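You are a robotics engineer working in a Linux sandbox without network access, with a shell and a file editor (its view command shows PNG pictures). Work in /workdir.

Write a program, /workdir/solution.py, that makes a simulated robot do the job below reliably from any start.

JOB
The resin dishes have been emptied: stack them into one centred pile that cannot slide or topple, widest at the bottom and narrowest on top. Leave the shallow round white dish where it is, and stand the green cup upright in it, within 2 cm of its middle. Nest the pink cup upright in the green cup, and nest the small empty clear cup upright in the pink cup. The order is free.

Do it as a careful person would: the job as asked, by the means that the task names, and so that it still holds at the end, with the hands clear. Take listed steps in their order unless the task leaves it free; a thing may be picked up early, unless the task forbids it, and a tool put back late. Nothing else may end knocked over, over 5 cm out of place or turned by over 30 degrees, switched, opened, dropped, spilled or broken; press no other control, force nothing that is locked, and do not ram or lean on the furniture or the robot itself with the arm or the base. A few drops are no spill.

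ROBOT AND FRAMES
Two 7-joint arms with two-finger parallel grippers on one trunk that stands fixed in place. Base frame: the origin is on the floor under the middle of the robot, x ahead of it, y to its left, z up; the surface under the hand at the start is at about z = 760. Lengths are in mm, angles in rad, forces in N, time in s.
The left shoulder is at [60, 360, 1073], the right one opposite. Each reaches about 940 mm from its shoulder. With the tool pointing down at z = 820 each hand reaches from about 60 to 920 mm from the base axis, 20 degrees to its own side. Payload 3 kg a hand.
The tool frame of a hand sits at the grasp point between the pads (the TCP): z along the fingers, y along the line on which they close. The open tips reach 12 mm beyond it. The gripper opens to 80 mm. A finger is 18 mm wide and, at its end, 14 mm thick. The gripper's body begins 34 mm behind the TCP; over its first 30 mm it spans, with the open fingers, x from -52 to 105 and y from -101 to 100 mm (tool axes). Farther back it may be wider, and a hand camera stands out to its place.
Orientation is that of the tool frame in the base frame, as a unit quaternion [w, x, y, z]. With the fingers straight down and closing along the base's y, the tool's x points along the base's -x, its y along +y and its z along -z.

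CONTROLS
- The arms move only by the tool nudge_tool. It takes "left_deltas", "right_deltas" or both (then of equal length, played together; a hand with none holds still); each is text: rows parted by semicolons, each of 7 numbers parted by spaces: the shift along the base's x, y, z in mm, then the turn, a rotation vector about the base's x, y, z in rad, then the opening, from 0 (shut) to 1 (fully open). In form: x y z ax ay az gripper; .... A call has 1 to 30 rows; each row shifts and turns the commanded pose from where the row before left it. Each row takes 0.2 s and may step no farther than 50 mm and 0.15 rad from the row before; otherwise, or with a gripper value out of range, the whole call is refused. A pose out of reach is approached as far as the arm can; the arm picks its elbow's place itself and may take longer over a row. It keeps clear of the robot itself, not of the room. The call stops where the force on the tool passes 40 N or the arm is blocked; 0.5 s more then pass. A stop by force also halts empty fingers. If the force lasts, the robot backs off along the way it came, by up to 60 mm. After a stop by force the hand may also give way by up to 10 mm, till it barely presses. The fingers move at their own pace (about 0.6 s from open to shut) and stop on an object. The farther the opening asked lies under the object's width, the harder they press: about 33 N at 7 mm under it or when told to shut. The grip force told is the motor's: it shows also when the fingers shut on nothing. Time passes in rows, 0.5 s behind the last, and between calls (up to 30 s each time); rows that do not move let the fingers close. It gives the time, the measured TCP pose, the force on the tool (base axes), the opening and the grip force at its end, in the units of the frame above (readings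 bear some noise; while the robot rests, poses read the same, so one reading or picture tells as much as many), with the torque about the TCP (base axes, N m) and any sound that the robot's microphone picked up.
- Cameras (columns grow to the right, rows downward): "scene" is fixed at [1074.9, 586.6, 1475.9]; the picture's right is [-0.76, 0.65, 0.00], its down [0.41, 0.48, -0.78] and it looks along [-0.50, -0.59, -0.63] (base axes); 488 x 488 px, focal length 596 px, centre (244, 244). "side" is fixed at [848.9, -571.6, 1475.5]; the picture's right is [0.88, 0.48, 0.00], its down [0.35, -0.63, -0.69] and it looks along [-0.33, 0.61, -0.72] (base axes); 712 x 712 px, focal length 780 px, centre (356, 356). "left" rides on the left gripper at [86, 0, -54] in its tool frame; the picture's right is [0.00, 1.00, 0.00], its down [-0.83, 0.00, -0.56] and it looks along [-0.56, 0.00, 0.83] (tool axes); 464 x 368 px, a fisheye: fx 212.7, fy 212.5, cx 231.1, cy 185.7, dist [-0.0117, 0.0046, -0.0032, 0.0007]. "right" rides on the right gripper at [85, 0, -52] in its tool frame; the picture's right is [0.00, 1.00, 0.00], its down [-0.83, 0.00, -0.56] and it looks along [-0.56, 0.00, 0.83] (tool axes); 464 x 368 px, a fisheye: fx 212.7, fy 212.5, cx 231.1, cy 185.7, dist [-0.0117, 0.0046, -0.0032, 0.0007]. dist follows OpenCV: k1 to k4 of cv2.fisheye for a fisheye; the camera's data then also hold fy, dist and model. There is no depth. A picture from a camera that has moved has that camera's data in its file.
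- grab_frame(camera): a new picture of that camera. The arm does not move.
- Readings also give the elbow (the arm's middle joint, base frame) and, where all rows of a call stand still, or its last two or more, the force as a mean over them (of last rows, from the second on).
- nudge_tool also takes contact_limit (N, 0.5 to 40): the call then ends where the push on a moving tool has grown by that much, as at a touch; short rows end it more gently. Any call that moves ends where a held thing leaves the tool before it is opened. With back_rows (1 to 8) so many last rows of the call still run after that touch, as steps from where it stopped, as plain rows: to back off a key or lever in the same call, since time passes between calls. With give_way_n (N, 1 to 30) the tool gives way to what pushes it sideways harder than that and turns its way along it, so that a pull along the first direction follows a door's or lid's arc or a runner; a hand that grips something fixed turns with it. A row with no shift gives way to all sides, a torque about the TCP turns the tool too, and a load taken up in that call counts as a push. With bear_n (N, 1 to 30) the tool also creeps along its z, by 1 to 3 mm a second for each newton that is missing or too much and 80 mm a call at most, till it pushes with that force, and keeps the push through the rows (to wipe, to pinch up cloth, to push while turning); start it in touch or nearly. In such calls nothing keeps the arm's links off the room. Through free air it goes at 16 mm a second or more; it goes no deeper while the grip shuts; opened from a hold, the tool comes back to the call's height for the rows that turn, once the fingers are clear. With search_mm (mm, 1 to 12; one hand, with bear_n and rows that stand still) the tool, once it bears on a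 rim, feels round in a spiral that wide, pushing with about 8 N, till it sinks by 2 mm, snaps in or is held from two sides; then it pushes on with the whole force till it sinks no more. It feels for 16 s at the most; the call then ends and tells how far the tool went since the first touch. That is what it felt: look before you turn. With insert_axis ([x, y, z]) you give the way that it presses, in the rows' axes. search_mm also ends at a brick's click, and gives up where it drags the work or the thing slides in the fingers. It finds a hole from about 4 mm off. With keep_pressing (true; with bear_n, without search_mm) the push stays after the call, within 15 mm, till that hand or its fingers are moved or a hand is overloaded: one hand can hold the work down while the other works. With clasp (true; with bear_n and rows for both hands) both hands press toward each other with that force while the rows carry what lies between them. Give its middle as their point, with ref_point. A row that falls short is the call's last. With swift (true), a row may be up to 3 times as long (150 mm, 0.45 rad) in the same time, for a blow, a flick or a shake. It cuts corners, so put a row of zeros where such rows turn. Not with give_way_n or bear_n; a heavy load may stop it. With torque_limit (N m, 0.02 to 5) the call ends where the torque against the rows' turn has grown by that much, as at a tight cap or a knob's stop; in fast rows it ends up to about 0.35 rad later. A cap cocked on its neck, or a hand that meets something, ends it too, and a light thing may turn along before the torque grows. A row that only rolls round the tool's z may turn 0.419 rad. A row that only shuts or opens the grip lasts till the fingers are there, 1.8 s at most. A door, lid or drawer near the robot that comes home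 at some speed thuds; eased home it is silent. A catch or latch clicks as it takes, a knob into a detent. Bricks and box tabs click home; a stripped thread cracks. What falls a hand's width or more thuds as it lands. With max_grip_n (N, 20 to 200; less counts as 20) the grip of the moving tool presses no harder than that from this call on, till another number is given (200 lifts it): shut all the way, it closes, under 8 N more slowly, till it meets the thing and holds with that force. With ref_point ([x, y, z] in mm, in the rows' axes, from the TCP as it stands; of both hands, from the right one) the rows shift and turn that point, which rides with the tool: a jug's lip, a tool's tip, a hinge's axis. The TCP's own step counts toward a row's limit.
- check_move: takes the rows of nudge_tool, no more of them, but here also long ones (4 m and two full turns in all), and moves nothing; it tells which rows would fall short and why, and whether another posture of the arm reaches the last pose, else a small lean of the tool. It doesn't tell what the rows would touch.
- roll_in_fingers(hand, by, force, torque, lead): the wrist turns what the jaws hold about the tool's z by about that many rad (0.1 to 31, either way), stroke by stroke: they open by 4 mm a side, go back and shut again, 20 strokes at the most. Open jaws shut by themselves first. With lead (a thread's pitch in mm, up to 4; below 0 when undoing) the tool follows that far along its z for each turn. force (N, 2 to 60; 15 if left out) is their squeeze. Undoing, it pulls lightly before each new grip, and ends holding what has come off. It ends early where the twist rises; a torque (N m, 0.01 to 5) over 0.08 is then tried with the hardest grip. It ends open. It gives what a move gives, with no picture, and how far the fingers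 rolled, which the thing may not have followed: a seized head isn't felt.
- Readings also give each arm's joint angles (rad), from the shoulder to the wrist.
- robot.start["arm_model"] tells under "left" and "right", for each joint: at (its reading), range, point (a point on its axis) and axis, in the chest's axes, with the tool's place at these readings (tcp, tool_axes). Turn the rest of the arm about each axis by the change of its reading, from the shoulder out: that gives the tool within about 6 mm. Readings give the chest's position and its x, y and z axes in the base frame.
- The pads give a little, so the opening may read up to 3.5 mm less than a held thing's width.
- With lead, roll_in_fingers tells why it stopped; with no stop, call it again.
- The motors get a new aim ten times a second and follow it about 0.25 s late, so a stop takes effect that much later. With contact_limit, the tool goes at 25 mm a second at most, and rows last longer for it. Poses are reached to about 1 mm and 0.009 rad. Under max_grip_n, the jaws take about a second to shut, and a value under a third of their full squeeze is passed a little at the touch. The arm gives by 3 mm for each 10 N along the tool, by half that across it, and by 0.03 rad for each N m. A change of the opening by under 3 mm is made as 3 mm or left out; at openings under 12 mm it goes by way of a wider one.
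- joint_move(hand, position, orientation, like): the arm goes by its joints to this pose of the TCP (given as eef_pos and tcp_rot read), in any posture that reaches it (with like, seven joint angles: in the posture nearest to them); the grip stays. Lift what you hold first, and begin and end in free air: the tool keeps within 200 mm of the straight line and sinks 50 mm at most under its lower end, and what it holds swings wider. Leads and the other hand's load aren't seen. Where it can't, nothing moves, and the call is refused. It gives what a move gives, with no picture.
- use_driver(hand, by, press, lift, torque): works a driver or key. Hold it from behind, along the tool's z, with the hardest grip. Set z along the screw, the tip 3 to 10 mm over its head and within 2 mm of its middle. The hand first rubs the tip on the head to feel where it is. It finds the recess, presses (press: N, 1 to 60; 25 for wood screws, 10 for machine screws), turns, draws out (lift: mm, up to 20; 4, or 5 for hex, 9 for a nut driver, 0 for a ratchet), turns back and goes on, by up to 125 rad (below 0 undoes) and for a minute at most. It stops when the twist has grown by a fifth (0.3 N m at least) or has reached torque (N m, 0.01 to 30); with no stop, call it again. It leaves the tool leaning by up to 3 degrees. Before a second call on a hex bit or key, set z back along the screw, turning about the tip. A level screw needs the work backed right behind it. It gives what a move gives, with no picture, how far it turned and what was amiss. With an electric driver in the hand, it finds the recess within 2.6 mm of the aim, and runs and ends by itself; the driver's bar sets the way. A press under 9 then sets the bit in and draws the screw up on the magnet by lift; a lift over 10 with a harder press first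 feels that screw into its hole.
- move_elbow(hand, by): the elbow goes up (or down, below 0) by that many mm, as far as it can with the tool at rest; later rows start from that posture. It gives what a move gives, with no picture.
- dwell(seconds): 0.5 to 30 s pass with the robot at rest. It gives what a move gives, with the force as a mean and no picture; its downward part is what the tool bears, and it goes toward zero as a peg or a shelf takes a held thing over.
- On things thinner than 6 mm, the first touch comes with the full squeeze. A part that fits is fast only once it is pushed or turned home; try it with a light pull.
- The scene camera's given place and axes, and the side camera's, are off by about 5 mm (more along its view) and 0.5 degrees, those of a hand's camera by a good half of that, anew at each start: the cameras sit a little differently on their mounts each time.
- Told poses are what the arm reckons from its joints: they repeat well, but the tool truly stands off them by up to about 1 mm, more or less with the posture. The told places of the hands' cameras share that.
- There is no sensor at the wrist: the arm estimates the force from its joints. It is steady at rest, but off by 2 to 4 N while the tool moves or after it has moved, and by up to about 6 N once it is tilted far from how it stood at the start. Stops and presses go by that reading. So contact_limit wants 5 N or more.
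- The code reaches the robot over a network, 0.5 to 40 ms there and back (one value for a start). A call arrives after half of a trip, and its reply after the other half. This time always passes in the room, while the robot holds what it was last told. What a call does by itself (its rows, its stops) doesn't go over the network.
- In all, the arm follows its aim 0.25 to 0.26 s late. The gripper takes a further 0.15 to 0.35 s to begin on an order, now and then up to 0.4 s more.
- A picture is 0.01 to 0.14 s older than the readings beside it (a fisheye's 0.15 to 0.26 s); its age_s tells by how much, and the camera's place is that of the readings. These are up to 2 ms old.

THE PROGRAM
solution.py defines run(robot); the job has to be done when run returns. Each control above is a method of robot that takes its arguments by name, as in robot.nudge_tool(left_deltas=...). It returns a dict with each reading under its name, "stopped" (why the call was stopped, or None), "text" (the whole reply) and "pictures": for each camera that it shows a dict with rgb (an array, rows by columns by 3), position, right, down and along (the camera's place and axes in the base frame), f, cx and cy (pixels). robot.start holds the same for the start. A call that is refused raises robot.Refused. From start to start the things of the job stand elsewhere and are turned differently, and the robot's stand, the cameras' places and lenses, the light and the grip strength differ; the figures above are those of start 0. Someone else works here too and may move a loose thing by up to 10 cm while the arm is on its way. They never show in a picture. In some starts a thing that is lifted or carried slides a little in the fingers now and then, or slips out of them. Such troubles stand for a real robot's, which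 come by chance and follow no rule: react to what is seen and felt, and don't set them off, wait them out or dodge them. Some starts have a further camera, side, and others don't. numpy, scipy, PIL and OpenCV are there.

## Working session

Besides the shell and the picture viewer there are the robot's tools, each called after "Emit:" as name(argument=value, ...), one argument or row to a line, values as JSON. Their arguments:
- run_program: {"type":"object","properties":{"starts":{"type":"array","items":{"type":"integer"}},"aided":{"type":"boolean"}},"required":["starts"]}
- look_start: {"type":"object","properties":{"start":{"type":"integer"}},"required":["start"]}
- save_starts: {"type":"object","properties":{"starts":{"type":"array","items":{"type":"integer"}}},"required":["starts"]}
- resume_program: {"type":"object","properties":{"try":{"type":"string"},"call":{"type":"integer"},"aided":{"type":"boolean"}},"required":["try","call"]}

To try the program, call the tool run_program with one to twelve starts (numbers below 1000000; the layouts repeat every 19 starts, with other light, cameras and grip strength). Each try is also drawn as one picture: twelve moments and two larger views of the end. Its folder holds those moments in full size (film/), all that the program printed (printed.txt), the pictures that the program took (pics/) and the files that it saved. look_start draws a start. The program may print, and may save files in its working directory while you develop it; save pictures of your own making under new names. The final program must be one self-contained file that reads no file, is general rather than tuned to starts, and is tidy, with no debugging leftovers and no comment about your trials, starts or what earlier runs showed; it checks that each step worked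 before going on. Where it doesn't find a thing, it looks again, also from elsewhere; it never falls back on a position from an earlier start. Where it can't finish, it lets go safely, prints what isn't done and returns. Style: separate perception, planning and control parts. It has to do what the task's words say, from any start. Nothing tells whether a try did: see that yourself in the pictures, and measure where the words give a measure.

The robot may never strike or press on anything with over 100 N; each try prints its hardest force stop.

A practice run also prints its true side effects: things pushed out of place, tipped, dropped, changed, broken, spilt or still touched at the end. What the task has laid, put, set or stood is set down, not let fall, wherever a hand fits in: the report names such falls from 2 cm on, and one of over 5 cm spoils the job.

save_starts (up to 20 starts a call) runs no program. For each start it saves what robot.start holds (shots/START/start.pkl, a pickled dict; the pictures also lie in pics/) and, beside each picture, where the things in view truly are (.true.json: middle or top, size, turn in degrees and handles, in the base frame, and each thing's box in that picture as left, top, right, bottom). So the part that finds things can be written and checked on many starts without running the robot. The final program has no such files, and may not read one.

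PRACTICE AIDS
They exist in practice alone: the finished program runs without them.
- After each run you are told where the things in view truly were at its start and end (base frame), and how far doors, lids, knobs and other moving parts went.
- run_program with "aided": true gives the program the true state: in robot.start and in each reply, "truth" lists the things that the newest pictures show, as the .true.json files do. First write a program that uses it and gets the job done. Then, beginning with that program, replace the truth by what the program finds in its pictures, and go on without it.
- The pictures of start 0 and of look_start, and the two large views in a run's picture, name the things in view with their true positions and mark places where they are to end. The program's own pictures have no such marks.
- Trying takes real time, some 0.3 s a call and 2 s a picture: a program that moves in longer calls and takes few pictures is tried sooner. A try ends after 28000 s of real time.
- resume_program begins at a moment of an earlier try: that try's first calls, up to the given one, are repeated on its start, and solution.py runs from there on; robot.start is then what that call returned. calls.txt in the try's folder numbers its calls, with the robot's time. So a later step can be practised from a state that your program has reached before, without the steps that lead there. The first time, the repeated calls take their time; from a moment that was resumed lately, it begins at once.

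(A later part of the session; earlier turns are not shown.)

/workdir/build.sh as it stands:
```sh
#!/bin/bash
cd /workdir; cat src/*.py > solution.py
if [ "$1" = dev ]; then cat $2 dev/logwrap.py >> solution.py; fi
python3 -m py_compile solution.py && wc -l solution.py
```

```bash
cd /workdir; cat src/b_perception.py
```

```text
# ======================================================================================
# Perception
# ======================================================================================

PAD_CENTRE = np.array([2.2, 44.0, 1.9])  # middle of what the camera sees of an open finger's pad, tool frame
SEEN = 0.36  # the score from which an outline counts as seen
GLIMPSED = 0.3  # the score that will do for a half hidden thing at its known place
CERTAIN, CERTAIN_IF_PALE = 0.47, 0.4  # the scores from which no other explanation is sought
UNSEEN = 0.2  # what the hidden part of an outline scores


def blur(image, sigma):
    return cv2.GaussianBlur(image, (0, 0), sigma)


def sample(image, pixels):
    return cv2.remap(image, pixels.astype(np.float32), None, cv2.INTER_LINEAR)


class Fisheye:
    """The geometry of one picture of a hand camera."""

    def __init__(self, picture, shift=0.0):
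        self.eye = np.asarray(picture["position"], float) + shift
        self.axes = np.array([picture["right"], picture["down"], picture["along"]], float)
        self.focal = np.array([picture["f"], picture["fy"]])
        self.middle = np.array([picture["cx"], picture["cy"]])
        self.distortion = np.r_[picture["dist"][::-1], 1.0]

    def project(self, points):
        local = (points - self.eye) @ self.axes.T
        radius = np.hypot(local[..., 0], local[..., 1]) + 1e-9
        angle = np.arctan2(radius, local[..., 2])
        scale = angle * np.polyval(self.distortion, angle ** 2) / radius
        return self.middle + self.focal * local[..., :2] * scale[..., None]

    def ray(self, pixel):
        flat = (pixel - self.middle) / self.focal
        angle = radius = np.linalg.norm(flat)
        for _ in range(5):
            angle = radius / np.polyval(self.distortion, angle ** 2)
        return np.r_[np.sin(angle) * flat / radius, np.cos(angle)] @ self.axes


class Mount:
    """Finds how far a hand camera sits off its told place, from where it sees the open black pads."""

    def __init__(self):
        self.brightness = []
        self.shift = np.zeros(3)

    def update(self, picture, pose):
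        grey = picture["rgb"].mean(2)
        self.brightness = self.brightness[-7:] + [grey / np.percentile(grey, 75)]
        dark = (np.percentile(self.brightness, 80, axis=0) < 0.35).astype(np.uint8)
        _, _, stats, blobs = cv2.connectedComponentsWithStats(cv2.morphologyEx(dark, cv2.MORPH_OPEN, np.ones((3, 3))))
        blobs = blobs[(stats[:, cv2.CC_STAT_AREA] > 400) & (stats[:, cv2.CC_STAT_AREA] < 2000)]
        if len(blobs) < 2:
            return
        lens = Fisheye(picture)
        pads = pose.to_base(PAD_CENTRE * [[1, 1, 1], [1, -1, 1]])
        rays = [lens.ray(blobs[np.argmin(distance(blobs, lens.project(pad)))]) for pad in pads]
        across = [np.eye(3) - np.outer(ray, ray) for ray in rays]
        eye = np.linalg.lstsq(np.vstack(across), np.r_[across[0] @ pads[0], across[1] @ pads[1]], rcond=None)[0]
        if distance(eye, lens.eye) < 16:
            self.shift = (eye - lens.eye) @ pose.rotation


class View:
    """A picture made ready for fitting: edge directions, colours, and which pixels show the scene."""

    def __init__(self, picture, shift, pose, width):
        self.pose, self.width = pose, width
        self.lens = Fisheye(picture, pose.rotation @ shift)
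        rgb = picture["rgb"].astype(np.float32)
        rows, columns = np.indices(rgb.shape[:2])
        self.free = (distance(np.dstack([columns, rows]), self.lens.middle) < picture["cx"] - 6).astype(np.float32)
        self._cover_gripper()
        grey, free = rgb.mean(2), self.free > 0
        white = np.median(rgb[free & (grey >= np.median(grey[free]))], axis=0)
        red, green, blue = np.moveaxis(rgb / white, 2, 0)
        self.light = (red + green + blue) / 3
        chroma = np.dstack([red - (green + blue) / 2, 0.866 * (green - blue)])
        self.colour = chroma / (self.light[..., None] + 0.15)
        self.edges = self._edge_field(np.dstack([self.light, 1.5 * chroma]))
        self.wide_edges = blur(self.edges, 2.0)

    def _cover(self, points):
        cv2.fillConvexPoly(self.free, cv2.convexHull(self.lens.project(points).round().astype(np.int32)), 0)

    def _cover_gripper(self):
        half = self.width / 2
        tip = [(x, half + y, z) for x in (-10, 10) for y in (-1, 15) for z in (13, -11)]
        link = [(x, half + y, z) for x in (-11, 11) for y, z in ((2, -10), (15, -2), (28, -22), (28, -40), (8, -40))]
        for part, side in itertools.product((tip, link), (-1, 1)):
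            self._cover(self.pose.to_base(np.array(part) * [1, side, 1]))
        body = self.lens.project(self.pose.to_base(np.linspace((24, -110, -33), (24, 110, -33), 23)))
        height, width = self.free.shape
        corners = [(width, body[-1, 1]), (width, height), (0, height), (0, body[0, 1])]
        cv2.fillPoly(self.free, [np.vstack([body, corners]).round().astype(np.int32)], 0)

    def _edge_field(self, channels):
        """Per pixel (cos 2a, sin 2a) of the normal of a step or thin line, weighed against its surroundings."""
        channels = blur(channels, 0.8)
        gx, gy = (cv2.Sobel(channels, cv2.CV_32F, *order) / 8 for order in ((1, 0), (0, 1)))
        xx, xy, yy = (cv2.Sobel(channels[..., 0], cv2.CV_32F, *order) / 4 for order in ((2, 0), (1, 1), (0, 2)))
        jxx = (gx * gx).sum(2) + xx * xx + xy * xy
        jyy = (gy * gy).sum(2) + yy * yy + xy * xy
        jxy = (gx * gy).sum(2) + xy * (xx + yy)
        energy = jxx + jyy
        noise = 4 * np.median(energy[self.free > 0]) + 0.004 ** 2
        return np.dstack([jxx - jyy, 2 * jxy]) / (energy + blur(energy, 3.0) + noise)[..., None]

    def paint(self, shape):
        """Per pixel, from 0 to 1: whether it has the shape's colour."""
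        if shape.hue is None:
            return np.clip(2 - np.linalg.norm(self.colour, axis=2) / 0.08, 0, 1)
        along = self.colour @ np.float32([np.cos(shape.hue), np.sin(shape.hue)])
        across = self.colour @ np.float32([-np.sin(shape.hue), np.cos(shape.hue)])
        return np.clip((along - 1.5 * np.abs(across) - 0.02) / 0.06, 0, 1)

    def shows_bare_table(self, spots, radius):
        """For each spot, whether the table round it is in sight and has nothing on it."""
        disc = np.vstack([ring(r, TABLE_Z, int(r)) for r in np.arange(4, radius, 5)])
        plain = (np.linalg.norm(self.edges, axis=2) < 0.4) & (self.paint(DISH) > 0.5) & (self.light > 0.5)
        pixels = self.lens.project(np.pad(spots, ((0, 0), (0, 1)))[:, None] + disc)
        return sample(plain * self.free, pixels).mean(1) > 0.985

    def without(self, things, rims_only=False):
        """The same view with these things, or just their rims, left out of account."""
        view = copy.copy(self)
        view.free = self.free.copy()
        for thing in things:
            points = thing.hull(margin=2.0)
            if ((points - self.lens.eye) @ self.lens.axes[2]).min() < 0:
                continue
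            if rims_only:
                cv2.polylines(view.free, [self.lens.project(thing.rim).round().astype(np.int32)], True, 0, 5)
            else:
                view._cover(points)
        return view


def outline(shape, eyes, sunk):
    """The edges of a vessel seen from each eye (in the vessel's frame), as (polyline, segments in sight)."""
    def circle(radius, height):
        return ring(radius, height, 36)[None]

    spokes = ring(1, 0, 72)[1::2, :2]
    facing = (eyes[:, :2] @ spokes.T > shape.radius(eyes[:, 2:])) | shape.clear
    if shape is DISH:
        share = ((shape.height - DISH_FLOOR) / (eyes[:, 2] - DISH_FLOOR))[:, None, None]
        at_rim = spokes * DISH_FLOOR_RADIUS * (1 - share) + eyes[:, None, :2] * share
        floor_shows = np.linalg.norm(at_rim, axis=2) < DISH_LIP_RADIUS - 1
        return [(circle(DISH_FLOOR_RADIUS, DISH_FLOOR), floor_shows),
                (circle(DISH_LIP_RADIUS, shape.height), np.where(floor_shows, 0.3, 1.0)),
                (circle(shape.foot_radius, 0), 0.5 * facing)]
    parts = [(circle(shape.rim_radius, shape.height), facing | (eyes[:, 2:] > shape.height))]
    if not sunk:
        parts.append((circle(shape.foot_radius, 0), facing | (eyes[:, 2:] < 0)))
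    ratio = shape.radius(eyes[:, 2:]) / (np.linalg.norm(eyes[:, :2], axis=1, keepdims=True) + 1e-9)
    heights = np.linspace(sunk, shape.height, 7)
    for side in (-1, 1):
        angle = np.arctan2(eyes[:, 1:2], eyes[:, :1]) + side * np.arccos(np.clip(ratio, -1, 1))
        line = np.cos(angle) * shape.radius(heights), np.sin(angle) * shape.radius(heights), heights
        parts.append((np.stack(np.broadcast_arrays(*line), -1), np.abs(ratio) < 1))
    return parts


class Matcher:
    """Scores poses of one vessel by how well their outline and colour agree with some views."""

    def __init__(self, views, shape, sunk=0.0, squash=np.eye(3)):
        self.shape, self.sunk, self.squash = shape, sunk, squash
        self.maps = [(view.lens, np.dstack([view.edges, view.free]), np.dstack([view.wide_edges, view.free]),
                      np.dstack([view.paint(shape), view.free])) for view in views]
        self.probes = np.vstack([ring(0.8 * shape.radius(h), h, 8)[:-1]
                                 for h in (shape.height, (shape.height + sunk) / 2)])

    def __call__(self, centres, axes, wide=False):
        return np.concatenate([self._score(centres[i:i + 2000], axes[i:i + 2000], wide)
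                               for i in range(0, len(centres), 2000)])

    def _score(self, centres, axes, wide):
        feet = centres - axes * self.shape.height / 2
        to_base = (self.squash @ frames_along(axes)).transpose(0, 2, 1)
        to_vessel = np.linalg.inv(to_base)
        total, weight = np.zeros((2, len(centres)))
        for lens, sharp_edges, wide_edges, paint in self.maps:
            eyes = ((lens.eye - feet)[:, None] @ to_vessel)[:, 0]
            agreement, shown, whole = np.zeros((3, len(centres)))
            for points, in_sight in outline(self.shape, eyes, self.sunk):
                pixels = lens.project(feet[:, None] + points @ to_base)
                du, dv = np.moveaxis(np.diff(pixels, axis=1), 2, 0)
                length = np.hypot(du, dv) + 1e-9
                found = sample(wide_edges if wide else sharp_edges, (pixels[:, 1:] + pixels[:, :-1]) / 2)
                cos2, sin2, free = np.moveaxis(found, 2, 0)
                agreement += (in_sight * free * (cos2 * (dv * dv - du * du) - 2 * sin2 * du * dv) / length).sum(1)
                shown += (in_sight * free * length).sum(1)
                whole += (in_sight * length).sum(1)
            score = (agreement + (0.1 if wide else UNSEEN) * (whole - shown)) / whole
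            if not (self.shape.clear and self.sunk):
                value, free = np.moveaxis(sample(paint, lens.project(feet[:, None] + self.probes @ to_base)), 2, 0)
                score *= np.clip(((value * free).sum(1) + 0.3) / (free.sum(1) + 1) / 0.6, 0, 1)
            total += shown * score
            weight += shown
        return total / (weight + 1)


def best_fit(matcher, pose_of, candidates, spread, keep=12, cost=0.0):
    """The best pose of a family. pose_of turns rows of parameters into centres and axes. The best of the
    candidates, which lie about spread apart, are improved by ever smaller random steps. cost is what a
    unit of each parameter takes off the score."""
    def merit(rows, wide=False):
        return matcher(*pose_of(rows), wide) - (np.abs(rows) * cost).sum(1)

    ranked, seeds = candidates[np.argsort(-merit(candidates, wide=True))[:40 * keep]], []
    while len(ranked) and len(seeds) < keep:
        seeds.append(ranked[0])
        ranked = ranked[(np.abs(ranked - ranked[0]) > 1.5 * np.asarray(spread)).any(1)]
    seeds, size, random = np.array(seeds), len(spread), np.random.default_rng(0)
    for scale in np.geomspace(0.7, 0.02, 4 * size + 2):
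        steps = np.vstack([np.zeros(size), random.normal(size=(12 * size, size)) * spread * scale])
        trials = seeds[:, None] + steps
        merits = merit(trials.reshape(-1, size)).reshape(len(seeds), -1)
        seeds, merits = trials[np.arange(len(seeds)), merits.argmax(1)], merits.max(1)
        seeds = seeds[merits >= merits.max() - 0.4 * scale]
    centres, axes = pose_of(seeds[[merit(seeds).argmax()]])
    return Thing(matcher.shape, centres[0], axes[0], matcher(centres, axes)[0])


def around(xy, reach):
    return np.array([xy - reach, xy + reach])


def fit_standing(views, shape, area, seated=False):
    """The vessel upright within the area: on the table, or at its height in the pile."""
    def pose_of(rows):
        return np.c_[rows, np.full(len(rows), z)], np.tile(UP, (len(rows), 1))

    z = TABLE_Z + shape.height / 2 + (shape.seat if seated else 0)
    matcher = Matcher(views, shape, shape.sunk if seated else 0)
    return best_fit(matcher, pose_of, grid(*(np.arange(*span, 3.0) for span in area.T)), (3, 3))


def fit_lying(views, shape, area):
    """The cup on its side on the table, within the area."""
    def pose_of(rows):
        return np.c_[rows[:, :2], np.full(len(rows), z)], direction(rows[:, 2], shape.lying_tilt)

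    z = TABLE_Z + shape.extent(shape.lying_tilt)
    candidates = grid(*(np.arange(*span, 6.0) for span in area.T), np.arange(24) * np.pi / 12)
    return best_fit(Matcher(views, shape), pose_of, candidates, (6, 6, np.pi / 12), keep=24)


def fit_askew(views, shape, area, support):
    """The cup at any angle: on the table within the area, or caught on the pile that the support tops."""
    random, count = np.random.default_rng(0), 300000
    places = np.c_[random.uniform(*area, (count, 2)), np.full(count, TABLE_Z)]
    if support:
        low, high = np.c_[around(support.xy, 70), [TABLE_Z, support.top]]
        places = np.vstack([places, random.uniform(low, high, (count, 3))])
    axes = unit(random.normal(size=places.shape))
    candidates = np.c_[places + np.outer(shape.extent(np.arccos(axes[:, 2])), UP), axes]
    return best_fit(Matcher(views, shape), lambda rows: (rows[:, :3], unit(rows[:, 3:])), candidates,
                    (6, 6, 6, 0.2, 0.2, 0.2), keep=60)


def fit_held(view, expected):
    """The cup between the fingers, near where it is expected: it may have slid, or swung about the pads."""
    def pose_of(rows):
        swing = Rotation.from_rotvec(rows[:, 3:] * closing)
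        centres = tool.position + swing.apply(expected.centre - tool.position) + rows[:, :3] @ tool.rotation.T
        return centres, swing.apply(expected.axis)

    shape, tool, closing = expected.shape, view.pose, view.pose.rotation[:, 1]
    by_rim = (tool.position - expected.centre) @ expected.axis > 0
    dent = max(0.0, 1 - (view.width - 1) / (2 * shape.rim_radius)) if shape.soft and by_rim else 0.0
    matcher = Matcher([view], shape, squash=np.eye(3) - dent * np.outer(closing, closing))
    candidates = grid(np.arange(-12, 13, 2.0), [0.0], np.arange(-8, 15, 2.0), np.arange(-10, 11) * 0.07)
    return best_fit(matcher, pose_of, candidates, (2, 1, 2, 0.07), cost=(0.004, 0.004, 0.002, 0.15))


def apart_from(views, shape, others, rims_only=False):
    """The views in which to seek a vessel: one with no colour of its own must not borrow the others' edges."""
    return views if shape.hue else [view.without(others, rims_only) for view in views]


def refit(views, cup, others):
    """The cup close to the pose that it was last seen in, or None if it isn't there."""
    def pose_of(rows):
        return cup.centre + rows[:, :3], unit(cup.axis + rows[:, 3:])

    views = apart_from(views, cup.shape, others, rims_only=True)
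    if cup.tilt == 0:
        seen = fit_standing(views, cup.shape, around(cup.xy, 12), seated=cup.foot[2] > TABLE_Z + 1)
    else:
        seen = best_fit(Matcher(views, cup.shape), pose_of, np.zeros((1, 6)), (3, 3, 3, 0.05, 0.05, 0.05),
                        cost=(0.005, 0.005, 0.015, 0.4, 0.4, 0.4))
    return seen if seen.score > GLIMPSED and distance(seen.centre, cup.centre) < 15 else None


def locate(views, shape, area, known, hasty=False):
    """The vessel within the area, however it stands or lies, or None. known has the other vessels.
    The likelier ways to stand are tried first, till one is certain or, if hasty, till one is seen."""
    def fits():
        standing = fit_standing(on_table, shape, area)
        if not support or distance(standing.xy, support.xy) > support.spread:
            yield standing, 0.0
        if shape is DISH:
            if GREEN in known:
                yield fit_standing(on_table, shape, around(known[GREEN].xy, 12)), GLIMPSED - SEEN
            return
        if support:
            yield fit_standing(in_pile, shape, around(support.xy, 20), seated=True), 0.0
        yield fit_lying(on_table, shape, area), 0.01
        yield fit_askew(in_pile, shape, area, support), 0.03

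    others = [thing for thing in known.values() if thing.shape is not shape]
    on_table, in_pile = (apart_from(views, shape, others, rims_only) for rims_only in (False, True))
    support = known.get(BELOW.get(shape))
    if support and not np.all((area[0] - 60 < support.xy) & (support.xy < area[1] + 60)):
        support = None
    best, best_merit = None, SEEN
    for thing, doubt in fits():
        if thing.score - doubt > best_merit:
            best, best_merit = thing, thing.score - doubt
        if best_merit > (SEEN if hasty else CERTAIN if shape.hue else CERTAIN_IF_PALE):
            break
    return best
```

```bash
cd /workdir; cat src/c_planning.py; cat dev/inj_drop.py; cat dev/logwrap.py
```

```text
# ======================================================================================
# Planning
# ======================================================================================

HEADROOM = 158.0  # the empty hand travels this high over the table, which clears the whole pile
CARRY_GAP = 28.0  # a carried cup clears the table, and the flat things on it, by this much
PASS_GAP = 10.0  # and other vessels by this much
PALM_ROOM = 30.0  # how far behind the TCP a held cup may reach
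FINGERS_DOWN = np.diag([-1.0, 1.0, -1.0])
HAND_BOXES = np.array([[(-52, -101, -200), (110, 101, -34)],  # body and camera, tool frame
                       [(-10, 40, -34), (10, 66, 12)],  # open fingers
                       [(-10, -66, -34), (10, -40, 12)]], float)
HAND_CORNERS = np.vstack([grid(*box.T) for box in HAND_BOXES])
YAWS = np.linspace(-np.pi, np.pi, 36, endpoint=False)
PILE_PITCHES = (0.0, 0.17, 0.3, 0.42)  # leaning the hand outward lengthens its reach
ALL_PITCHES = np.linspace(-np.pi, np.pi, 36, endpoint=False)
TIPPED = 0.6  # a cup that leans more than this is stood on the table before it goes into the pile


def turn(axis, angle):
    return Rotation.from_rotvec(np.multiply.outer(angle, axis)).as_matrix()


def upright_pose(xy, z, yaw=0.0):
    return Pose(np.r_[xy, z], turn(UP, yaw) @ FINGERS_DOWN)


@dataclass(frozen=True, eq=False)
class Grip:
    """How a cup sits between the fingers, which close across its axis."""

    shape: Shape
    pitch: float  # between the fingers and the cup's axis, about the closing line; 0 is from over the rim
    offset: np.ndarray  # the cup's centre in the tool frame
    opening: float

    @classmethod
    def planned(cls, shape, pitch):
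        """The cup is taken near the end that faces the hand, or by its waist if its side does."""
        above_centre = (shape.height / 2 - shape.grip_depth) * np.clip(np.cos(pitch) / 0.45, -1, 1)
        stand_off = max(0, shape.extent(np.pi - pitch, above_centre) - PALM_ROOM)
        offset = above_centre * np.array([np.sin(pitch), 0, np.cos(pitch)]) + [0, 0, stand_off]
        return cls(shape, pitch, offset, 2 * shape.radius(shape.height / 2 + above_centre) - shape.squeeze)

    def as_seen(self, cup, pose):
        """This grip with the cup where a picture shows it. Small swings are within the picture's error."""
        axis = cup.axis @ pose.rotation
        swing = wrapped(np.arctan2(-axis[0], -axis[2]) - self.pitch)
        return replace(self, pitch=self.pitch + swing * (abs(swing) > 0.03), offset=pose.to_tool(cup.centre[None])[0])

    def cup_at(self, pose):
        axis = -np.array([np.sin(self.pitch), 0, np.cos(self.pitch)])
        return Thing(self.shape, pose.to_base(self.offset[None])[0], pose.rotation @ axis)

    def pose_for(self, cup, yaw):
        """The pose (or, for many yaws, the poses) in which this grip has the cup at that place."""
        x = unit(np.cross(direction(yaw + np.pi / 2, np.pi / 2), cup.axis))
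        frame = np.stack(np.broadcast_arrays(x, np.cross(cup.axis, x), cup.axis), -1)
        rotation = frame @ turn([0, -1, 0], self.pitch) @ FINGERS_DOWN
        return Pose(cup.centre - rotation @ self.offset, rotation)


class Reach:
    """What one arm can reach, and how easily."""

    LONGEST = 706.0  # from the shoulder to the wrist
    WRIST_BEHIND, WRIST_ASIDE = 207.0, 88.0  # from the TCP: along the tool, and across it toward the shoulder
    WRIST_RADIUS = 65.0

    def __init__(self, side):
        self.sign = 1 if side == "left" else -1
        self.shoulder = np.array([60.0, 360.0 * self.sign, 1073.0])
        self.middle_twist = -self.sign * np.pi / 4

    def azimuth(self, position):
        return np.arctan2(position[..., 1] - self.shoulder[1], position[..., 0] - self.shoulder[0])

    def twist(self, pose):
        """The hand's yaw against the arm's direction, counted within the last joint's range."""
        return wrapped(pose.yaw - self.azimuth(pose.position) - self.middle_twist) + self.middle_twist

    def wrist(self, pose):
        fingers = pose.rotation[..., 2]
        flange = pose.position - self.WRIST_BEHIND * fingers
        return flange + self.WRIST_ASIDE * unit(np.cross(np.cross(fingers, self.shoulder - flange), fingers))

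    def stretch(self, pose):
        return distance(self.wrist(pose), self.shoulder)

    def clearance(self, pose, things=()):
        """How far the open hand and the wrist stay from the table and the things."""
        wrist = self.wrist(pose)
        gap = np.minimum(pose.to_base(HAND_CORNERS)[..., 2].min(-1), wrist[..., 2] - self.WRIST_RADIUS) - TABLE_Z
        for thing in things:
            points = pose.to_tool(thing.hull())[..., None, :]
            outside = np.maximum(0, np.maximum(HAND_BOXES[:, 0] - points, points - HAND_BOXES[:, 1]))
            gap = np.minimum(gap, np.linalg.norm(outside, axis=-1).min((-1, -2)))
            gap = np.minimum(gap, distance(wrist, thing.centre) - self.WRIST_RADIUS - thing.shape.height)
        return gap

    def overhead(self, pose):
        """The pose straight over or under this one at which the empty hand travels."""
        return pose.shifted(np.multiply.outer(HEADROOM - self.clearance(pose), UP))

    def effort(self, pose, obstacles):
        """A cost of coming down to the pose: infinite where that can't be done."""
        stretch = np.maximum(self.stretch(pose), self.stretch(self.overhead(pose)))
        twist, gap = self.twist(pose), self.clearance(pose, obstacles)
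        lean, roll = np.arccos(np.clip(-pose.rotation[..., 2, 2], -1, 1)), np.abs(pose.rotation[..., 2, 1])
        cost = np.abs(twist) + np.maximum(0, stretch - 670) / 20 + np.maximum(0, 30 - gap) / 5 + 3 * lean + 10 * roll
        within_joints = (stretch < self.LONGEST) & (np.abs(twist - self.middle_twist) < 2.65)
        return np.where(within_joints & (gap > 2) & (lean < 1.2) & (roll < 0.3), cost, np.inf)

    def best_yaw(self, grip, cup, obstacles):
        efforts = self.effort(grip.pose_for(cup, YAWS), obstacles)
        return YAWS[efforts.argmin()], efforts.min()

    def viewpoint(self, xy, ahead, aside):
        """An upright pose so far beyond and beside the spot, drawn in toward the shoulder if need be."""
        yaw = self.azimuth(xy)
        pose = self.overhead(upright_pose(xy, TABLE_Z, yaw)).shifted(turn(UP, yaw) @ [ahead, aside, 0])
        return pose.shifted(-direction(yaw, np.pi / 2) * max(0, self.stretch(pose) - self.LONGEST + 15))

    def steps(self, poses, step, angle=0.12):
        """Evenly spaced poses from the first pose through the others. The hand turns the way its wrist can."""
        result = []
        for start, end in itertools.pairwise(poses):
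            first, last = (self.azimuth(pose.position) + self.twist(pose) for pose in (start, end))
            lean = turn(UP, -first) @ start.rotation
            change = Rotation.from_matrix(turn(UP, -last) @ end.rotation @ lean.T).as_rotvec()
            turning = abs(last - first) + np.linalg.norm(change)
            count = max(distance(start.position, end.position) / step, turning / angle)
            for share in np.linspace(0, 1, int(count) + 2)[1:]:
                result.append(Pose(start.position + share * (end.position - start.position),
                                   turn(UP, first + share * (last - first)) @ turn(change, share) @ lean))
        return result


@dataclass(frozen=True, eq=False)
class Transfer:
    """One pick and place."""

    side: str
    grip: Grip
    pick_yaw: float
    goal: Thing
    place_yaw: float
    effort: float


def transfers(cup, goals, pitches, obstacles, reaches):
    """For each arm and pitch, the easiest way to take the cup to one of the goals; the easiest first.
    goals gives for each the effort that follows from it."""
    plans = []
    for (side, reach), pitch in itertools.product(reaches.items(), pitches):
        grip = Grip.planned(cup.shape, pitch)
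        pick_yaw, pick_effort = reach.best_yaw(grip, cup, obstacles)
        best = None
        for goal, onward in sorted(goals.items(), key=lambda item: item[1]):
            if pick_effort + onward >= (best.effort if best else np.inf):
                break
            place_yaw, place_effort = reach.best_yaw(grip, goal, obstacles)
            if pick_effort + place_effort + onward < (best.effort if best else np.inf):
                best = Transfer(side, grip, pick_yaw, goal, place_yaw, pick_effort + place_effort + onward)
        plans += [best] if best else []
    return sorted(plans, key=lambda plan: plan.effort)


def plan_transfers(cup, seat, obstacles, spots, reaches):
    """Ways toward the seat (with no seat: out of the pile), the best first. The cup goes straight there; else
    it is stood on a free spot; else it is laid on one, turned so that it can be stood up from there."""
    def least_effort(start, goal, pitches):
        return min((plan.effort for plan in transfers(start, {goal: 0}, pitches, obstacles, reaches)), default=np.inf)

    if seat and cup.tilt < TIPPED:
        yield from transfers(cup, {seat: 0}, PILE_PITCHES, obstacles, reaches)
    stands = {}
    for spot in spots:
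        stand = Thing.standing(cup.shape, spot)
        onward = least_effort(stand, seat, PILE_PITCHES) if seat else 0
        stands[stand] = distance(spot, cup.xy) / 100 + (min(onward, 30) if cup.tilt else onward)
    yield from transfers(cup, stands, ALL_PITCHES, obstacles, reaches)
    if cup.tilt > TIPPED:
        beds = {}
        for stand, heading in itertools.product(sorted(stands, key=stands.get)[:12:2], YAWS[::4]):
            bed = Thing.lying(cup.shape, stand.xy, heading)
            beds[bed] = stands[stand] + least_effort(bed, stand, ALL_PITCHES[np.abs(ALL_PITCHES) < 1.2])
        yield from transfers(cup, beds, ALL_PITCHES, obstacles, reaches)


def carry_height(reach, pose, grip, obstacles):
    """The lowest height of the TCP at which the hand and its cup clear everything at this place."""
    cup = grip.cup_at(pose)
    beneath = [thing for thing in obstacles if distance(thing.xy, cup.xy) < thing.spread + cup.spread + 15]
    floor = max([TABLE_Z + CARRY_GAP] + [thing.top + PASS_GAP for thing in beneath])
    heights = floor + pose.position[2] - cup.hull()[:, 2].min() + np.arange(0, 120, 5.0)
    close = reach.clearance(pose.at_height(heights[:, None]), obstacles) < 20
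    return heights[close].max() + 5 if close.any() else heights[0]


def carry_route(reach, start, end, grip, obstacles, spots):
    """A way for a held cup to over the end pose: low over the table, round other vessels where that is
    short, else over them."""
    def over(corners):
        poses = [start] + reach.steps(corners, 20)
        places = np.array([pose.position[:2] for pose in poses])
        needed = np.array([carry_height(reach, pose, grip, obstacles) for pose in poses])
        heights = (needed - 1.2 * distance(places[:, None], places)).max(1)
        route = [pose.at_height(z) for pose, z in zip(poses, heights)]
        lengths = distance(places[1:], places[:-1])
        beyond_reach = max(reach.stretch(pose) for pose in route) > reach.LONGEST + 6
        return (lengths * (1 + (heights[1:] - heights.min()) / 15)).sum() + 1e4 * beyond_reach, route

    ends = np.array([start.position[:2], end.position[:2]])
    straight = reach.steps([start, end], 20)
    options = [over([start, end])]
    for spot, (first, second) in zip(spots, distance(spots[:, None], ends)):
        if first + second < distance(*ends) + 100 and min(first, second) > 60:
            halfway = straight[int(len(straight) * first / (first + second))]
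            cost, route = over([start, Pose(np.r_[spot, halfway.position[2]], halfway.rotation), end])
            options.append((cost + 40, route))
    return min(options, key=lambda option: option[0])[1]




# ---- development: lets go of a cup on purpose on the way to the pile
import zlib as _z
_INJ={'armed':False,'done':False}
_carry0=Job.carry; _rows0=Arm._rows; _init0=Job.__init__
def _init(self,robot):
    _init0(self,robot)
    rng=np.random.default_rng(_z.crc32(robot.start['pictures']['scene']['rgb'].tobytes()[:3000])+SALT)
    _INJ.update(shape=PILE[rng.choice([1,2,3],p=WEIGHTS)],d=float(rng.uniform(*RANGE)))
    print('INJECT drop',_INJ['shape'].name,'%.0f mm before the goal'%_INJ['d'])
def _carry(self,arm,grip,goal):
    _INJ['armed']=not _INJ['done'] and grip.shape is _INJ['shape'] and goal.foot[2]>TABLE_Z+1; _INJ['goal']=goal.xy; _INJ['grip']=grip
    try: return _carry0(self,arm,grip,goal)
    finally: _INJ['armed']=False
def _rows(self,poses):
    if _INJ['armed']:
        near=[i for i,p in enumerate(poses) if distance(_INJ['grip'].cup_at(p).xy,_INJ['goal'])<_INJ['d']+3]
        if near:
            k=near[0]; poses=poses[:k+1]+[poses[k]]*2
            rows=_rows0(self,poses); key=next(iter(rows)); r=rows[key].split('; ')
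            r=[x if i<k else ' '.join(x.split()[:6]+['1']) for i,x in enumerate(r)]
            _INJ.update(done=True,armed=False)
            return {key:'; '.join(r)}
    return _rows0(self,poses)
Job.__init__=_init; Job.carry=_carry; Arm._rows=_rows


# ---- development wrapper -------------------------------------------------
import pickle as _pk, sys as _sys, time as _time, traceback as _tb
_inner_run = run
_N={'green silicone cup':GREEN,'pink silicone cup':PINK,'spare cup':CLEAR,'coaster mould':DISH}
_T={}; _S={'t':0,'n':0}
def _stack(d):
    fr=_sys._getframe(d); names=[]
    while fr and len(names)<9:
        if not fr.f_code.co_name.startswith(('_','<')): names.append(fr.f_code.co_name)
        fr=fr.f_back
    return names
class _Logged:
    def __init__(s, robot):
        s._r = robot; s.start = robot.start; s.Refused = robot.Refused; s.log = [('start', {}, robot.start, '')]
    def __getattr__(s, name):
        f = getattr(s._r, name)
        def call(**kw):
            r = f(**kw); names=_stack(2); _S['n']+=1; _S['t']=r.get('time',_S['t'])
            s.log.append((name, kw, r, '<'.join(names) + ':'))
            if r.get('stopped'): print('  #%d t%.1f STOP %s: %s'%(_S['n'],_S['t'],'<'.join(names[:4]),r['stopped']))
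            if name=='check_move' and 'short' in r['text']: print('  check',r['text'])
            if name=='grab_frame':
                for t in r.get('truth',[]):
                    if t['name'] in _N: _T[_N[t['name']]]=t
            return r
        return call
def _traced(f):
    def g(*a,**k):
        t0=_time.process_time(); r=f(*a,**k); dt=_time.process_time()-t0
        sh=r.shape if r else getattr(a[1],'shape',a[1]); t=_T.get(sh)
        if f.__name__=='fit_standing' and _stack(2)[0] in ('fits','refit'): return r
        s='  #%d t%.1f %s %s %s'%(_S['n'],_S['t'],f.__name__,_stack(2)[0],sh.name)
        if r: s+=' %s tilt %.0f score %.2f'%(r.centre.round(1),np.degrees(r.tilt),r.score)
        else: s+=' NONE'
        if t: s+=' | err %s true tilt %s'%((r.centre-t['centre']).round(1) if r else t['centre'],t['tilt'])
        print(s+' (%.1fs)'%dt); return r
    return g
locate=_traced(locate); refit=_traced(refit); fit_held=_traced(fit_held); fit_standing=_traced(fit_standing)
_choose=Job.choose_transfer
def _ct(self,cup,seat):
    t0=_time.process_time(); p=_choose(self,cup,seat)
    print('PLAN',cup.shape.name,p.side,'pitch',round(float(p.grip.pitch),2),'yaws %.2f %.2f'%(p.pick_yaw,p.place_yaw),'seat' if p.goal is seat else (p.goal.xy,round(float(p.goal.tilt),1)),'effort %.1f (%.1fs)'%(p.effort,_time.process_time()-t0)); return p
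Job.choose_transfer=_ct
def run(robot):
    np.set_printoptions(suppress=True)
    w = _Logged(robot)
    out = _sys.stdout; _sys.stdout = open('out.txt', 'w')
    try:
        _inner_run(w)
    except Exception:
        _tb.print_exc(file=_sys.stdout); raise
    finally:
        print('END',[(t['centre'],t['tilt']) for t in map(_T.get,PILE) if t])
        _sys.stdout.close(); _sys.stdout = out
        _pk.dump(w.log, open('log.pkl', 'wb'))
        print(''.join(dict.fromkeys(l for l in open('out.txt') if l.startswith(('Setback','Stopped','Not done','Done')))),end='')
```

```bash
cd /workdir; (cat dev/exp_carry.py; echo "OPENING=50.") > /tmp/y.py; ./build.sh dev /tmp/y.py
```

```text
1225 solution.py
```

Emit:
run_program(
  starts=[4,102],
)

```text
start 4: the program ran to its end; ended at 103 s after 66 calls; force stops 0; side effects: none; picture: runs/016_start4/film.png
truly, at the start (base frame, mm): green silicone cup middle [570.0, -95.0, 788.0], turned -86.0 degrees; coaster mould middle [631.0, -240.0, 768.0], turned 74.0 degrees; pink silicone cup middle [593.0, 281.0, 788.0], turned -174.0 degrees; spare cup middle [545.0, 111.0, 793.0], turned -115.0 degrees
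truly, at the end (base frame, mm): green silicone cup middle [570.0, -95.0, 788.0], turned -86.0 degrees; coaster mould middle [631.0, -240.0, 768.0], turned 74.0 degrees; pink silicone cup middle [672.0, 452.0, 788.0], turned -170.0 degrees; spare cup middle [545.0, 111.0, 793.0], turned -115.0 degrees; kitchen scale tare button middle [809.0, 365.0, 779.0], slid to -0.0 (shut 0.0, open 2.0); stir stick middle [698.0, 682.0, 761.0], turned -92.0 degrees; stir stick middle [634.0, 682.0, 761.0], turned -94.0 degrees; stir stick middle [666.0, 690.0, 761.0], turned -89.0 degrees; kitchen scale middle [895.0, 420.0, 769.0], turned -90.0 degrees; stir stick middle [730.0, 690.0, 761.0], turned -87.0 degrees; silver key clip middle [605.0, -661.0, 762.0], turned -90.0 degrees; batch cup middle [965.0, 610.0, 798.0], turned -90.0 degrees; letter mould left edge middle [893.0, 216.0, 765.0], turned to 0.0 degrees (shut 0.0, open 80.0); brass key clip middle [595.0, -706.0, 762.0], turned -90.0 degrees; letter mould middle [895.0, 150.0, 765.0], turned -90.0 degrees; art brush middle [795.0, -540.0, 765.0], turned -88.0 degrees
truly, parts that move: letter mould left edge turns from 0 (shut) to 80 (open) degrees: 0 at the start, 0 to 0 on the way, 0 at the end; letter mould right edge turns from 0 (shut) to 80 (open) degrees: 0 at the start, 0 to 0 on the way, 0 at the end; charm mould left edge turns from 0 (shut) to 80 (open) degrees: 0 at the start, 0 to 0 on the way, 0 at the end; kitchen scale tare button slides from 0 (shut) to 2 (open) mm: -0 at the start, -0 to -0 on the way, -0 at the end; charm mould right edge turns from 0 (shut) to 80 (open) degrees: -0 at the start, -0 to -0 on the way, -0 at the end; timer dial turns from 0 (shut) to 355 (open) degrees: 0 at the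 start, 0 to 0 on the way, 0 at the end
Setback: the cup slipped out of the fingers in leg 5 (w 54.7 g 18.3)
Setback: the cup slipped out of the fingers in leg 10 (w 54.1 g 19.1)
Done: opening 50 width 54.1 grip 19.1: 2 slips in 3.3 m

start 102: the program ran to its end; ended at 111 s after 67 calls; force stops 0; side effects: none; picture: runs/016_start102/film.png
truly, at the start (base frame, mm): green silicone cup middle [574.0, -517.0, 788.0], turned -81.0 degrees; coaster mould middle [583.0, -237.0, 768.0], turned -125.0 degrees; pink silicone cup middle [610.0, 30.0, 788.0], turned -165.0 degrees; spare cup middle [593.0, 150.0, 793.0], turned -82.0 degrees; resin l letter middle [819.0, 27.0, 766.0], turned -90.0 degrees; letter mould right edge middle [844.0, 32.0, 765.0], turned to 0.0 degrees (shut 0.0, open 80.0); letter mould middle [845.0, 100.0, 765.0], turned -90.0 degrees; charm mould left edge middle [845.0, -68.0, 762.0], turned to 0.0 degrees (shut 0.0, open 80.0); letter mould left edge middle [843.0, 166.0, 765.0], turned to 0.0 degrees (shut 0.0, open 80.0)
truly, at the end (base frame, mm): green silicone cup middle [574.0, -517.0, 788.0], turned -81.0 degrees; coaster mould middle [583.0, -237.0, 768.0], turned -125.0 degrees; pink silicone cup middle [614.0, -27.0, 788.0], turned -176.0 degrees; spare cup middle [593.0, 150.0, 793.0], turned -82.0 degrees; resin l letter middle [819.0, 27.0, 766.0], turned -90.0 degrees; charm mould left edge middle [845.0, -68.0, 762.0], turned to 0.0 degrees (shut 0.0, open 80.0); letter mould right edge middle [844.0, 32.0, 765.0], turned to 0.0 degrees (shut 0.0, open 80.0); charm mould middle [845.0, -130.0, 764.0], turned -90.0 degrees; round flag charm middle [872.0, -88.0, 765.0], turned -90.0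 degrees; letter mould middle [845.0, 100.0, 765.0], turned -90.0 degrees; charm mould right edge middle [845.0, -193.0, 762.0], turned to -0.0 degrees (shut 0.0, open 80.0); white resin blank middle [873.0, -168.0, 765.0], turned -90.0 degrees; letter mould left edge middle [843.0, 166.0, 765.0], turned to 0.0 degrees (shut 0.0, open 80.0); stir stick middle [584.0, 632.0, 761.0], turned -94.0 degrees; stir stick middle [616.0, 640.0, 761.0], turned -89.0 degrees; timer dial middle [515.0, 740.0, 808.0], turned to 0.0 degrees (shut 0.0, open 355.0)
truly, parts that move: letter mould right edge turns from 0 (shut) to 80 (open) degrees: 0 at the start, 0 to 0 on the way, 0 at the end; charm mould left edge turns from 0 (shut) to 80 (open) degrees: 0 at the start, 0 to 0 on the way, 0 at the end; letter mould left edge turns from 0 (shut) to 80 (open) degrees: 0 at the start, 0 to 0 on the way, 0 at the end; kitchen scale tare button slides from 0 (shut) to 2 (open) mm: -0 at the start, -0 to -0 on the way, -0 at the end; charm mould right edge turns from 0 (shut) to 80 (open) degrees: -0 at the start, -0 to -0 on the way, -0 at the end; timer dial turns from 0 (shut) to 355 (open) degrees: 0 at the start, 0 to 0 on the way, 0 at the end
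Setback: the cup slipped out of the fingers in leg 8 (w 55.4 g 16.7)
Setback: the cup slipped out of the fingers in leg 10 (w 53.6 g 18.5)
Done: opening 50 width 53.6 grip 18.5: 2 slips in 3.4 m
```

```bash
cd /workdir; for r in 015_start4 015_start12 015_start102 016_start4 016_start102; do echo == $r; grep -E "^leg|Setback|Done" runs/$r/out.txt; done
```

```text
== 015_start4
leg 1 60.4 7.8 [-0.7  0.1 20.6] 0.0
leg 2 60.4 8.1 [-0.5  0.2 20.5] 0.0
leg 3 60.4 8.0 [-0.7  0.1 20.5] 0.0
leg 4 60.4 8.3 [-0.5 -0.  20.6] 0.0
leg 5 60.4 8.1 [-0.7  0.1 20.5] 0.0
leg 6 60.4 7.6 [-0.7  0.2 20.5] 0.0
leg 7 60.4 7.9 [-0.5  0.2 20.3] 0.0
Setback: the cup slipped out of the fingers in leg 8 (w 60.4 g 7.2)
leg 9 60.5 7.0 [ 1.1 -0.  20.5] 0.0
leg 10 60.5 6.9 [ 1.  -0.1 20.5] 0.0
Done: opening 59 width 60.5 grip 6.6: 1 slips in 3.9 m
== 015_start12
leg 1 59.8 8.2 [-0.  -0.2 20.6] 0.0
leg 2 59.8 8.3 [-0.  -0.  21.2] 0.0
leg 3 59.8 8.3 [-0.   0.  21.2] 0.0
leg 4 59.8 7.7 [ 0.1  0.  20.8] 0.0
leg 5 59.8 7.9 [-0.   0.1 20.7] 0.0
leg 6 59.8 7.7 [ 0.2  0.  20.6] 0.0
leg 7 59.8 7.7 [ 0.2  0.  20.8] 0.0
leg 8 59.8 7.9 [ 0.  -0.1 20.8] 0.0
leg 9 59.8 8.6 [ 0.2  0.  20.6] 0.0
leg 10 59.8 8.2 [ 0.1  0.2 21. ] 0.0
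Done: opening 59 width 59.8 grip 7.8: 0 slips in 2.3 m
== 015_start102
Setback: the cup slipped out of the fingers in leg 1 (w 60.4 g 8.6)
leg 2 60.0 7.3 [-0.1 -0.  22. ] 0.0
leg 3 60.0 6.9 [ 1.1  0.3 21.3] 0.0
leg 4 60.0 7.4 [ 1.  -0.2 21. ] 0.0
Setback: the cup slipped out of the fingers in leg 5 (w 60.0 g 7.4)
Setback: the cup slipped out of the fingers in leg 6 (w 60.0 g 7.6)
Setback: the cup slipped out of the fingers in leg 7 (w 60.4 g 8.5)
Done: opening 59 width 60.4 grip 8.5: 4 slips in 1.0 m
== 016_start4
leg 1 53.7 17.1 [ 2.2  0.1 21.7] 0.0
leg 2 53.2 16.9 [ 0.   0.  20.5] 0.0
leg 3 52.9 16.3 [ 0.   0.  20.5] 0.0
leg 4 52.9 16.6 [ 0.   0.  20.5] 0.0
Setback: the cup slipped out of the fingers in leg 5 (w 54.7 g 18.3)
leg 6 54.1 18.0 [-0.1 -0.6 20.9] 0.0
leg 7 54.1 18.5 [ 0.3 -0.6 20.8] 0.0
leg 8 54.1 18.3 [-0.1 -0.6 20.6] 0.0
leg 9 54.1 18.4 [-0.1 -0.4 20.6] 0.0
Setback: the cup slipped out of the fingers in leg 10 (w 54.1 g 19.1)
Done: opening 50 width 54.1 grip 19.1: 2 slips in 3.3 m
== 016_start102
leg 1 55.4 16.8 [ 0.9  0.  21.3] 0.0
leg 2 54.8 18.2 [ 1.  -0.  21.3] 0.0
leg 3 54.8 18.5 [ 0.9  0.  21.3] 0.0
leg 4 54.8 18.7 [ 1.   0.  21.3] 0.0
leg 5 54.8 18.3 [ 0.9  0.2 21.1] 0.0
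leg 6 54.8 17.8 [ 0.9 -0.  21.2] 0.0
leg 7 54.8 18.3 [ 1.  -0.  21.2] 0.0
Setback: the cup slipped out of the fingers in leg 8 (w 55.4 g 16.7)
leg 9 53.6 17.5 [-0.3 -0.1 21.1] 0.0
Setback: the cup slipped out of the fingers in leg 10 (w 53.6 g 18.5)
Done: opening 50 width 53.6 grip 18.5: 2 slips in 3.4 m
```

```bash
cd /workdir; ls runs | tr '\n' ' '; echo; ls runs/012_start100; cat runs/012_start100/printed.txt | head; cat runs/014_start0/out.txt | head -70; cat dev/digest.py
```

```text
002_start0 003_start0 004_start1 004_start2 004_start3 004_start4 005_start3 006_start10 006_start11 006_start12 006_start13 006_start16 006_start17 006_start2 006_start5 006_start6 006_start7 006_start8 006_start9 007_start0 008_start0 009_start12 009_start17 009_start2 009_start20 009_start7 009_start9 010_start12 011_start12 011_start22 011_start23 011_start24 011_start25 011_start27 011_start29 011_start30 011_start32 011_start33 011_start34 011_start35 012_start100 012_start101 012_start102 012_start103 012_start104 012_start105 012_start106 012_start107 012_start108 012_start109 012_start110 012_start111 013_start0 013_start1 013_start10 013_start11 013_start13 013_start14 013_start2 013_start3 013_start4 013_start5 013_start6 013_start8 014_start0 014_start1 014_start11 014_start14 014_start4 014_start6 014_start8 015_start100 015_start101 015_start102 015_start12 015_start4 016_start102 016_start4 
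calls.txt
film
film.png
log.pkl
out.txt
pics
printed.txt
solution.py
Setback: the cup slipped out of the fingers.
Done: the green, pink and clear cups are nested in the white dish.
INJECT drop clear cup 32 mm before the goal
  #4 t2.9 locate survey green cup [ 759.8 -212.6  787.5] tilt 0 score 0.58 | err [ 0.8 -0.6 -0.5] true tilt 0 (1.6s)
  #4 t2.9 locate survey pink cup [764.6  94.  787.5] tilt 0 score 0.60 | err [ 0.6 -1.  -0.5] true tilt 0 (1.6s)
  #4 t2.9 locate survey clear cup [664.2 376.6 792.5] tilt 0 score 0.43 | err [ 1.2  0.6 -0.5] true tilt 0 (1.5s)
  #4 t2.9 locate survey white dish [ 590.7 -186.8  768.5] tilt 0 score 0.50 | err [ 2.7 -0.8  0.5] true tilt 0 (1.9s)
  #9 t14.8 locate update white dish [ 589.2 -186.5  768.5] tilt 0 score 0.49 | err [ 1.2 -0.5  0.5] true tilt 0 (0.2s)
PLAN green cup right pitch 0.0 yaws 0.17 0.35 seat effort 1.7 (0.0s)
  #12 t16.4 refit confirm green cup [ 760.1 -212.2  787.5] tilt 0 score 0.55 | err [ 1.1 -0.2 -0.5] true tilt 0 (0.0s)
  #14 t18.2 refit confirm green cup [ 759.2 -212.1  787.5] tilt 0 score 0.58 | err [ 0.2 -0.1 -0.5] true tilt 0 (0.1s)
  #18 t22.4 fit_held pick green cup [ 759.1 -211.5  787.5] tilt 0 score 0.50 | err [ 0.1  0.5 -0.5] true tilt 0 (0.1s)
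  #25 t29.2 fit_held check_grip green cup [ 758.8 -211.4  814.3] tilt 0 score 0.50 | err [-0.2  0.6  0.3] true tilt 0 (0.1s)
  #27 t32.1 fit_held check_grip green cup [ 589.2 -186.2  815.5] tilt 0 score 0.53 | err [-0.8 -0.2  0.5] true tilt 0 (0.1s)
  #27 t32.1 fit_standing sight_support white dish [ 589.  -186.1  768.5] tilt 0 score 0.43 | err [ 1.  -0.1  0.5] true tilt 0 (0.2s)
  #36 t41.6 locate update green cup [ 589.7 -186.4  791.5] tilt 0 score 0.61 | err [ 0.7 -0.4 -0.5] true tilt 0 (0.3s)
  #36 t41.6 locate update white dish [ 589.4 -186.   768.5] tilt 0 score 0.38 | err [ 1.4 -0.   0.5] true tilt 0 (0.4s)
PLAN pink cup left pitch 0.0 yaws -0.35 -0.87 seat effort 5.2 (0.0s)
  #40 t48.5 refit confirm pink cup [765.5  94.7 787.5] tilt 0 score 0.55 | err [ 1.5 -0.3 -0.5] true tilt 0 (0.0s)
  #42 t50.3 refit confirm pink cup [765.   94.  787.5] tilt 0 score 0.55 | err [ 1.  -1.  -0.5] true tilt 0 (0.1s)
  #46 t54.5 fit_held pick pink cup [764.   94.2 789.3] tilt 0 score 0.54 | err [ 0.  -0.8  1.3] true tilt 0 (0.1s)
  #52 t60.1 fit_held check_grip pink cup [763.5  94.5 815.5] tilt 0 score 0.52 | err [-0.5 -0.5  1.5] true tilt 0 (0.1s)
  #54 t66.0 fit_held check_grip pink cup [ 590.9 -186.5  857. ] tilt 1 score 0.53 | err [-0.1  0.5  2. ] true tilt 0 (0.1s)
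  #54 t66.0 fit_standing sight_support green cup [ 588.9 -187.5  791.5] tilt 0 score 0.43 | err [-0.1 -1.5 -0.5] true tilt 0 (0.1s)
  #63 t81.2 locate update pink cup [ 589.3 -186.7  815.5] tilt 0 score 0.61 | err [ 0.3 -0.7 -0.5] true tilt 0 (0.3s)
  #63 t81.2 locate update white dish [ 589.3 -186.2  768.5] tilt 0 score 0.37 | err [ 1.3 -0.2  0.5] true tilt 0 (0.4s)
PLAN clear cup left pitch 0.0 yaws 0.00 -0.87 seat effort 5.7 (0.0s)
  #67 t86.5 refit confirm clear cup [662.1 375.9 792.5] tilt 0 score 0.54 | err [-0.9 -0.1 -0.5] true tilt 0 (0.0s)
  #69 t88.1 refit confirm clear cup [662.  375.3 792.5] tilt 0 score 0.53 | err [-1.  -0.7 -0.5] true tilt 0 (0.1s)
  #73 t92.1 fit_held pick clear cup [661.8 375.3 793.4] tilt 0 score 0.52 | err [-1.2 -0.7  0.4] true tilt 0 (0.2s)
  #79 t98.2 fit_held check_grip clear cup [662.7 375.5 820.4] tilt 0 score 0.51 | err [-0.3 -0.5  0.4] true tilt 0 (0.1s)
Setback: the cup slipped out of the fingers.
  #87 t113.7 locate update clear cup NONE | err [595.0, -94.0, 791.0] true tilt 83 (14.8s)
  #91 t134.0 locate survey clear cup [596.3 -94.1 789.3] tilt 83 score 0.46 | err [ 1.3 -0.1 -1.7] true tilt 83 (10.6s)
  #96 t150.5 locate update clear cup [596.8 -93.  789.3] tilt 83 score 0.50 | err [ 1.8  1.  -1.7] true tilt 83 (1.3s)
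PLAN clear cup left pitch -1.05 yaws -1.57 0.70 (array([600.,   0.]), 0.0) effort 15.4 (3.7s)
  #100 t162.6 refit confirm clear cup [596.7 -93.8 791.7] tilt 81 score 0.43 | err [1.7 0.2 0.7] true tilt 83 (0.0s)
  #102 t164.2 refit confirm clear cup [596.  -93.4 792. ] tilt 81 score 0.42 | err [1.  0.6 1. ] true tilt 83 (0.1s)
  #106 t169.4 fit_held pick clear cup [596.  -92.9 792.1] tilt 81 score 0.45 | err [1.  1.1 1.1] true tilt 83 (0.1s)
  #112 t176.1 fit_held check_grip clear cup [594.9 -95.3 882.2] tilt 83 score 0.39 | err [-0.1 -2.3  1.2] true tilt 83 (0.1s)
  #115 t184.2 fit_held check_grip clear cup [599.4  -1.  819.5] tilt 0 score 0.44 | err [ 0.4 -2.  -1.5] true tilt 1 (0.2s)
  #124 t197.5 locate update clear cup [599.    1.6 792.5] tilt 0 score 0.52 | err [-1.   0.6 -0.5] true tilt 0 (0.2s)
PLAN clear cup right pitch 0.0 yaws 0.35 0.35 seat effort 5.6 (0.0s)
  #128 t204.7 refit confirm clear cup [598.9   0.5 792.5] tilt 0 score 0.56 | err [-1.1 -0.5 -0.5] true tilt 0 (0.0s)
  #130 t206.3 refit confirm clear cup [598.8   0.6 792.5] tilt 0 score 0.54 | err [-1.2 -0.4 -0.5] true tilt 0 (0.1s)
  #134 t210.4 fit_held pick clear cup [598.5   1.4 793. ] tilt 0 score 0.54 | err [-1.5  0.4 -0. ] true tilt 0 (0.2s)
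  #140 t216.4 fit_held check_grip clear cup [600.2   1.7 820. ] tilt 0 score 0.51 | err [ 0.2  0.7 -1. ] true tilt 0 (0.1s)
  #142 t220.2 fit_held check_grip clear cup [ 588.6 -187.3  885.6] tilt 0 score 0.48 | err [ 0.6 -0.3 -0.4] true tilt 0 (0.1s)
  #142 t220.2 fit_standing sight_support pink cup [ 590.  -185.8  815.5] tilt 0 score 0.45 | err [ 1.   0.2 -0.5] true tilt 1 (0.1s)
  #151 t230.7 locate update clear cup [ 591.3 -185.6  826.5] tilt 0 score 0.48 | err [ 2.3  0.4 -1.5] true tilt 1 (0.3s)
  #151 t230.7 locate update white dish [ 589.5 -186.3  768.5] tilt 0 score 0.37 | err [ 1.5 -0.3  0.5] true tilt 0 (0.4s)
Done: the green, pink and clear cups are nested in the white dish.
END [([588.0, -186.0, 768.0], 0), ([589.0, -186.0, 792.0], 0), ([589.0, -186.0, 816.0], 1), ([589.0, -186.0, 828.0], 1)]
import sys,glob,re
for run in sorted(glob.glob(sys.argv[1]+'*')):
    print('==',run)
    for l in open(run+'/out.txt'):
        l=l.rstrip()
        m=re.search(r'score ([\d.]+) \| err \[(.*?)\] true tilt (\S+)',l)
        if m:
            e=[abs(float(x)) for x in m.group(2).split()]; sc=float(m.group(1)); sv='survey' in l
            if max(e)<(5 if sv else 2.8) and sc>(0.39 if ('sight' in l or sv) else 0.43) and float(m.group(3))<4 and ' tilt 0 ' in l or (max(e)<2.8 and 'fit_held' in l and sc>0.43 and float(m.group(3))<4): continue
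        if l.startswith('PLAN') and 'pitch 0.0 ' in l and 'seat' in l: continue
        if l.startswith('Done'): continue
        print(l[:200])
```

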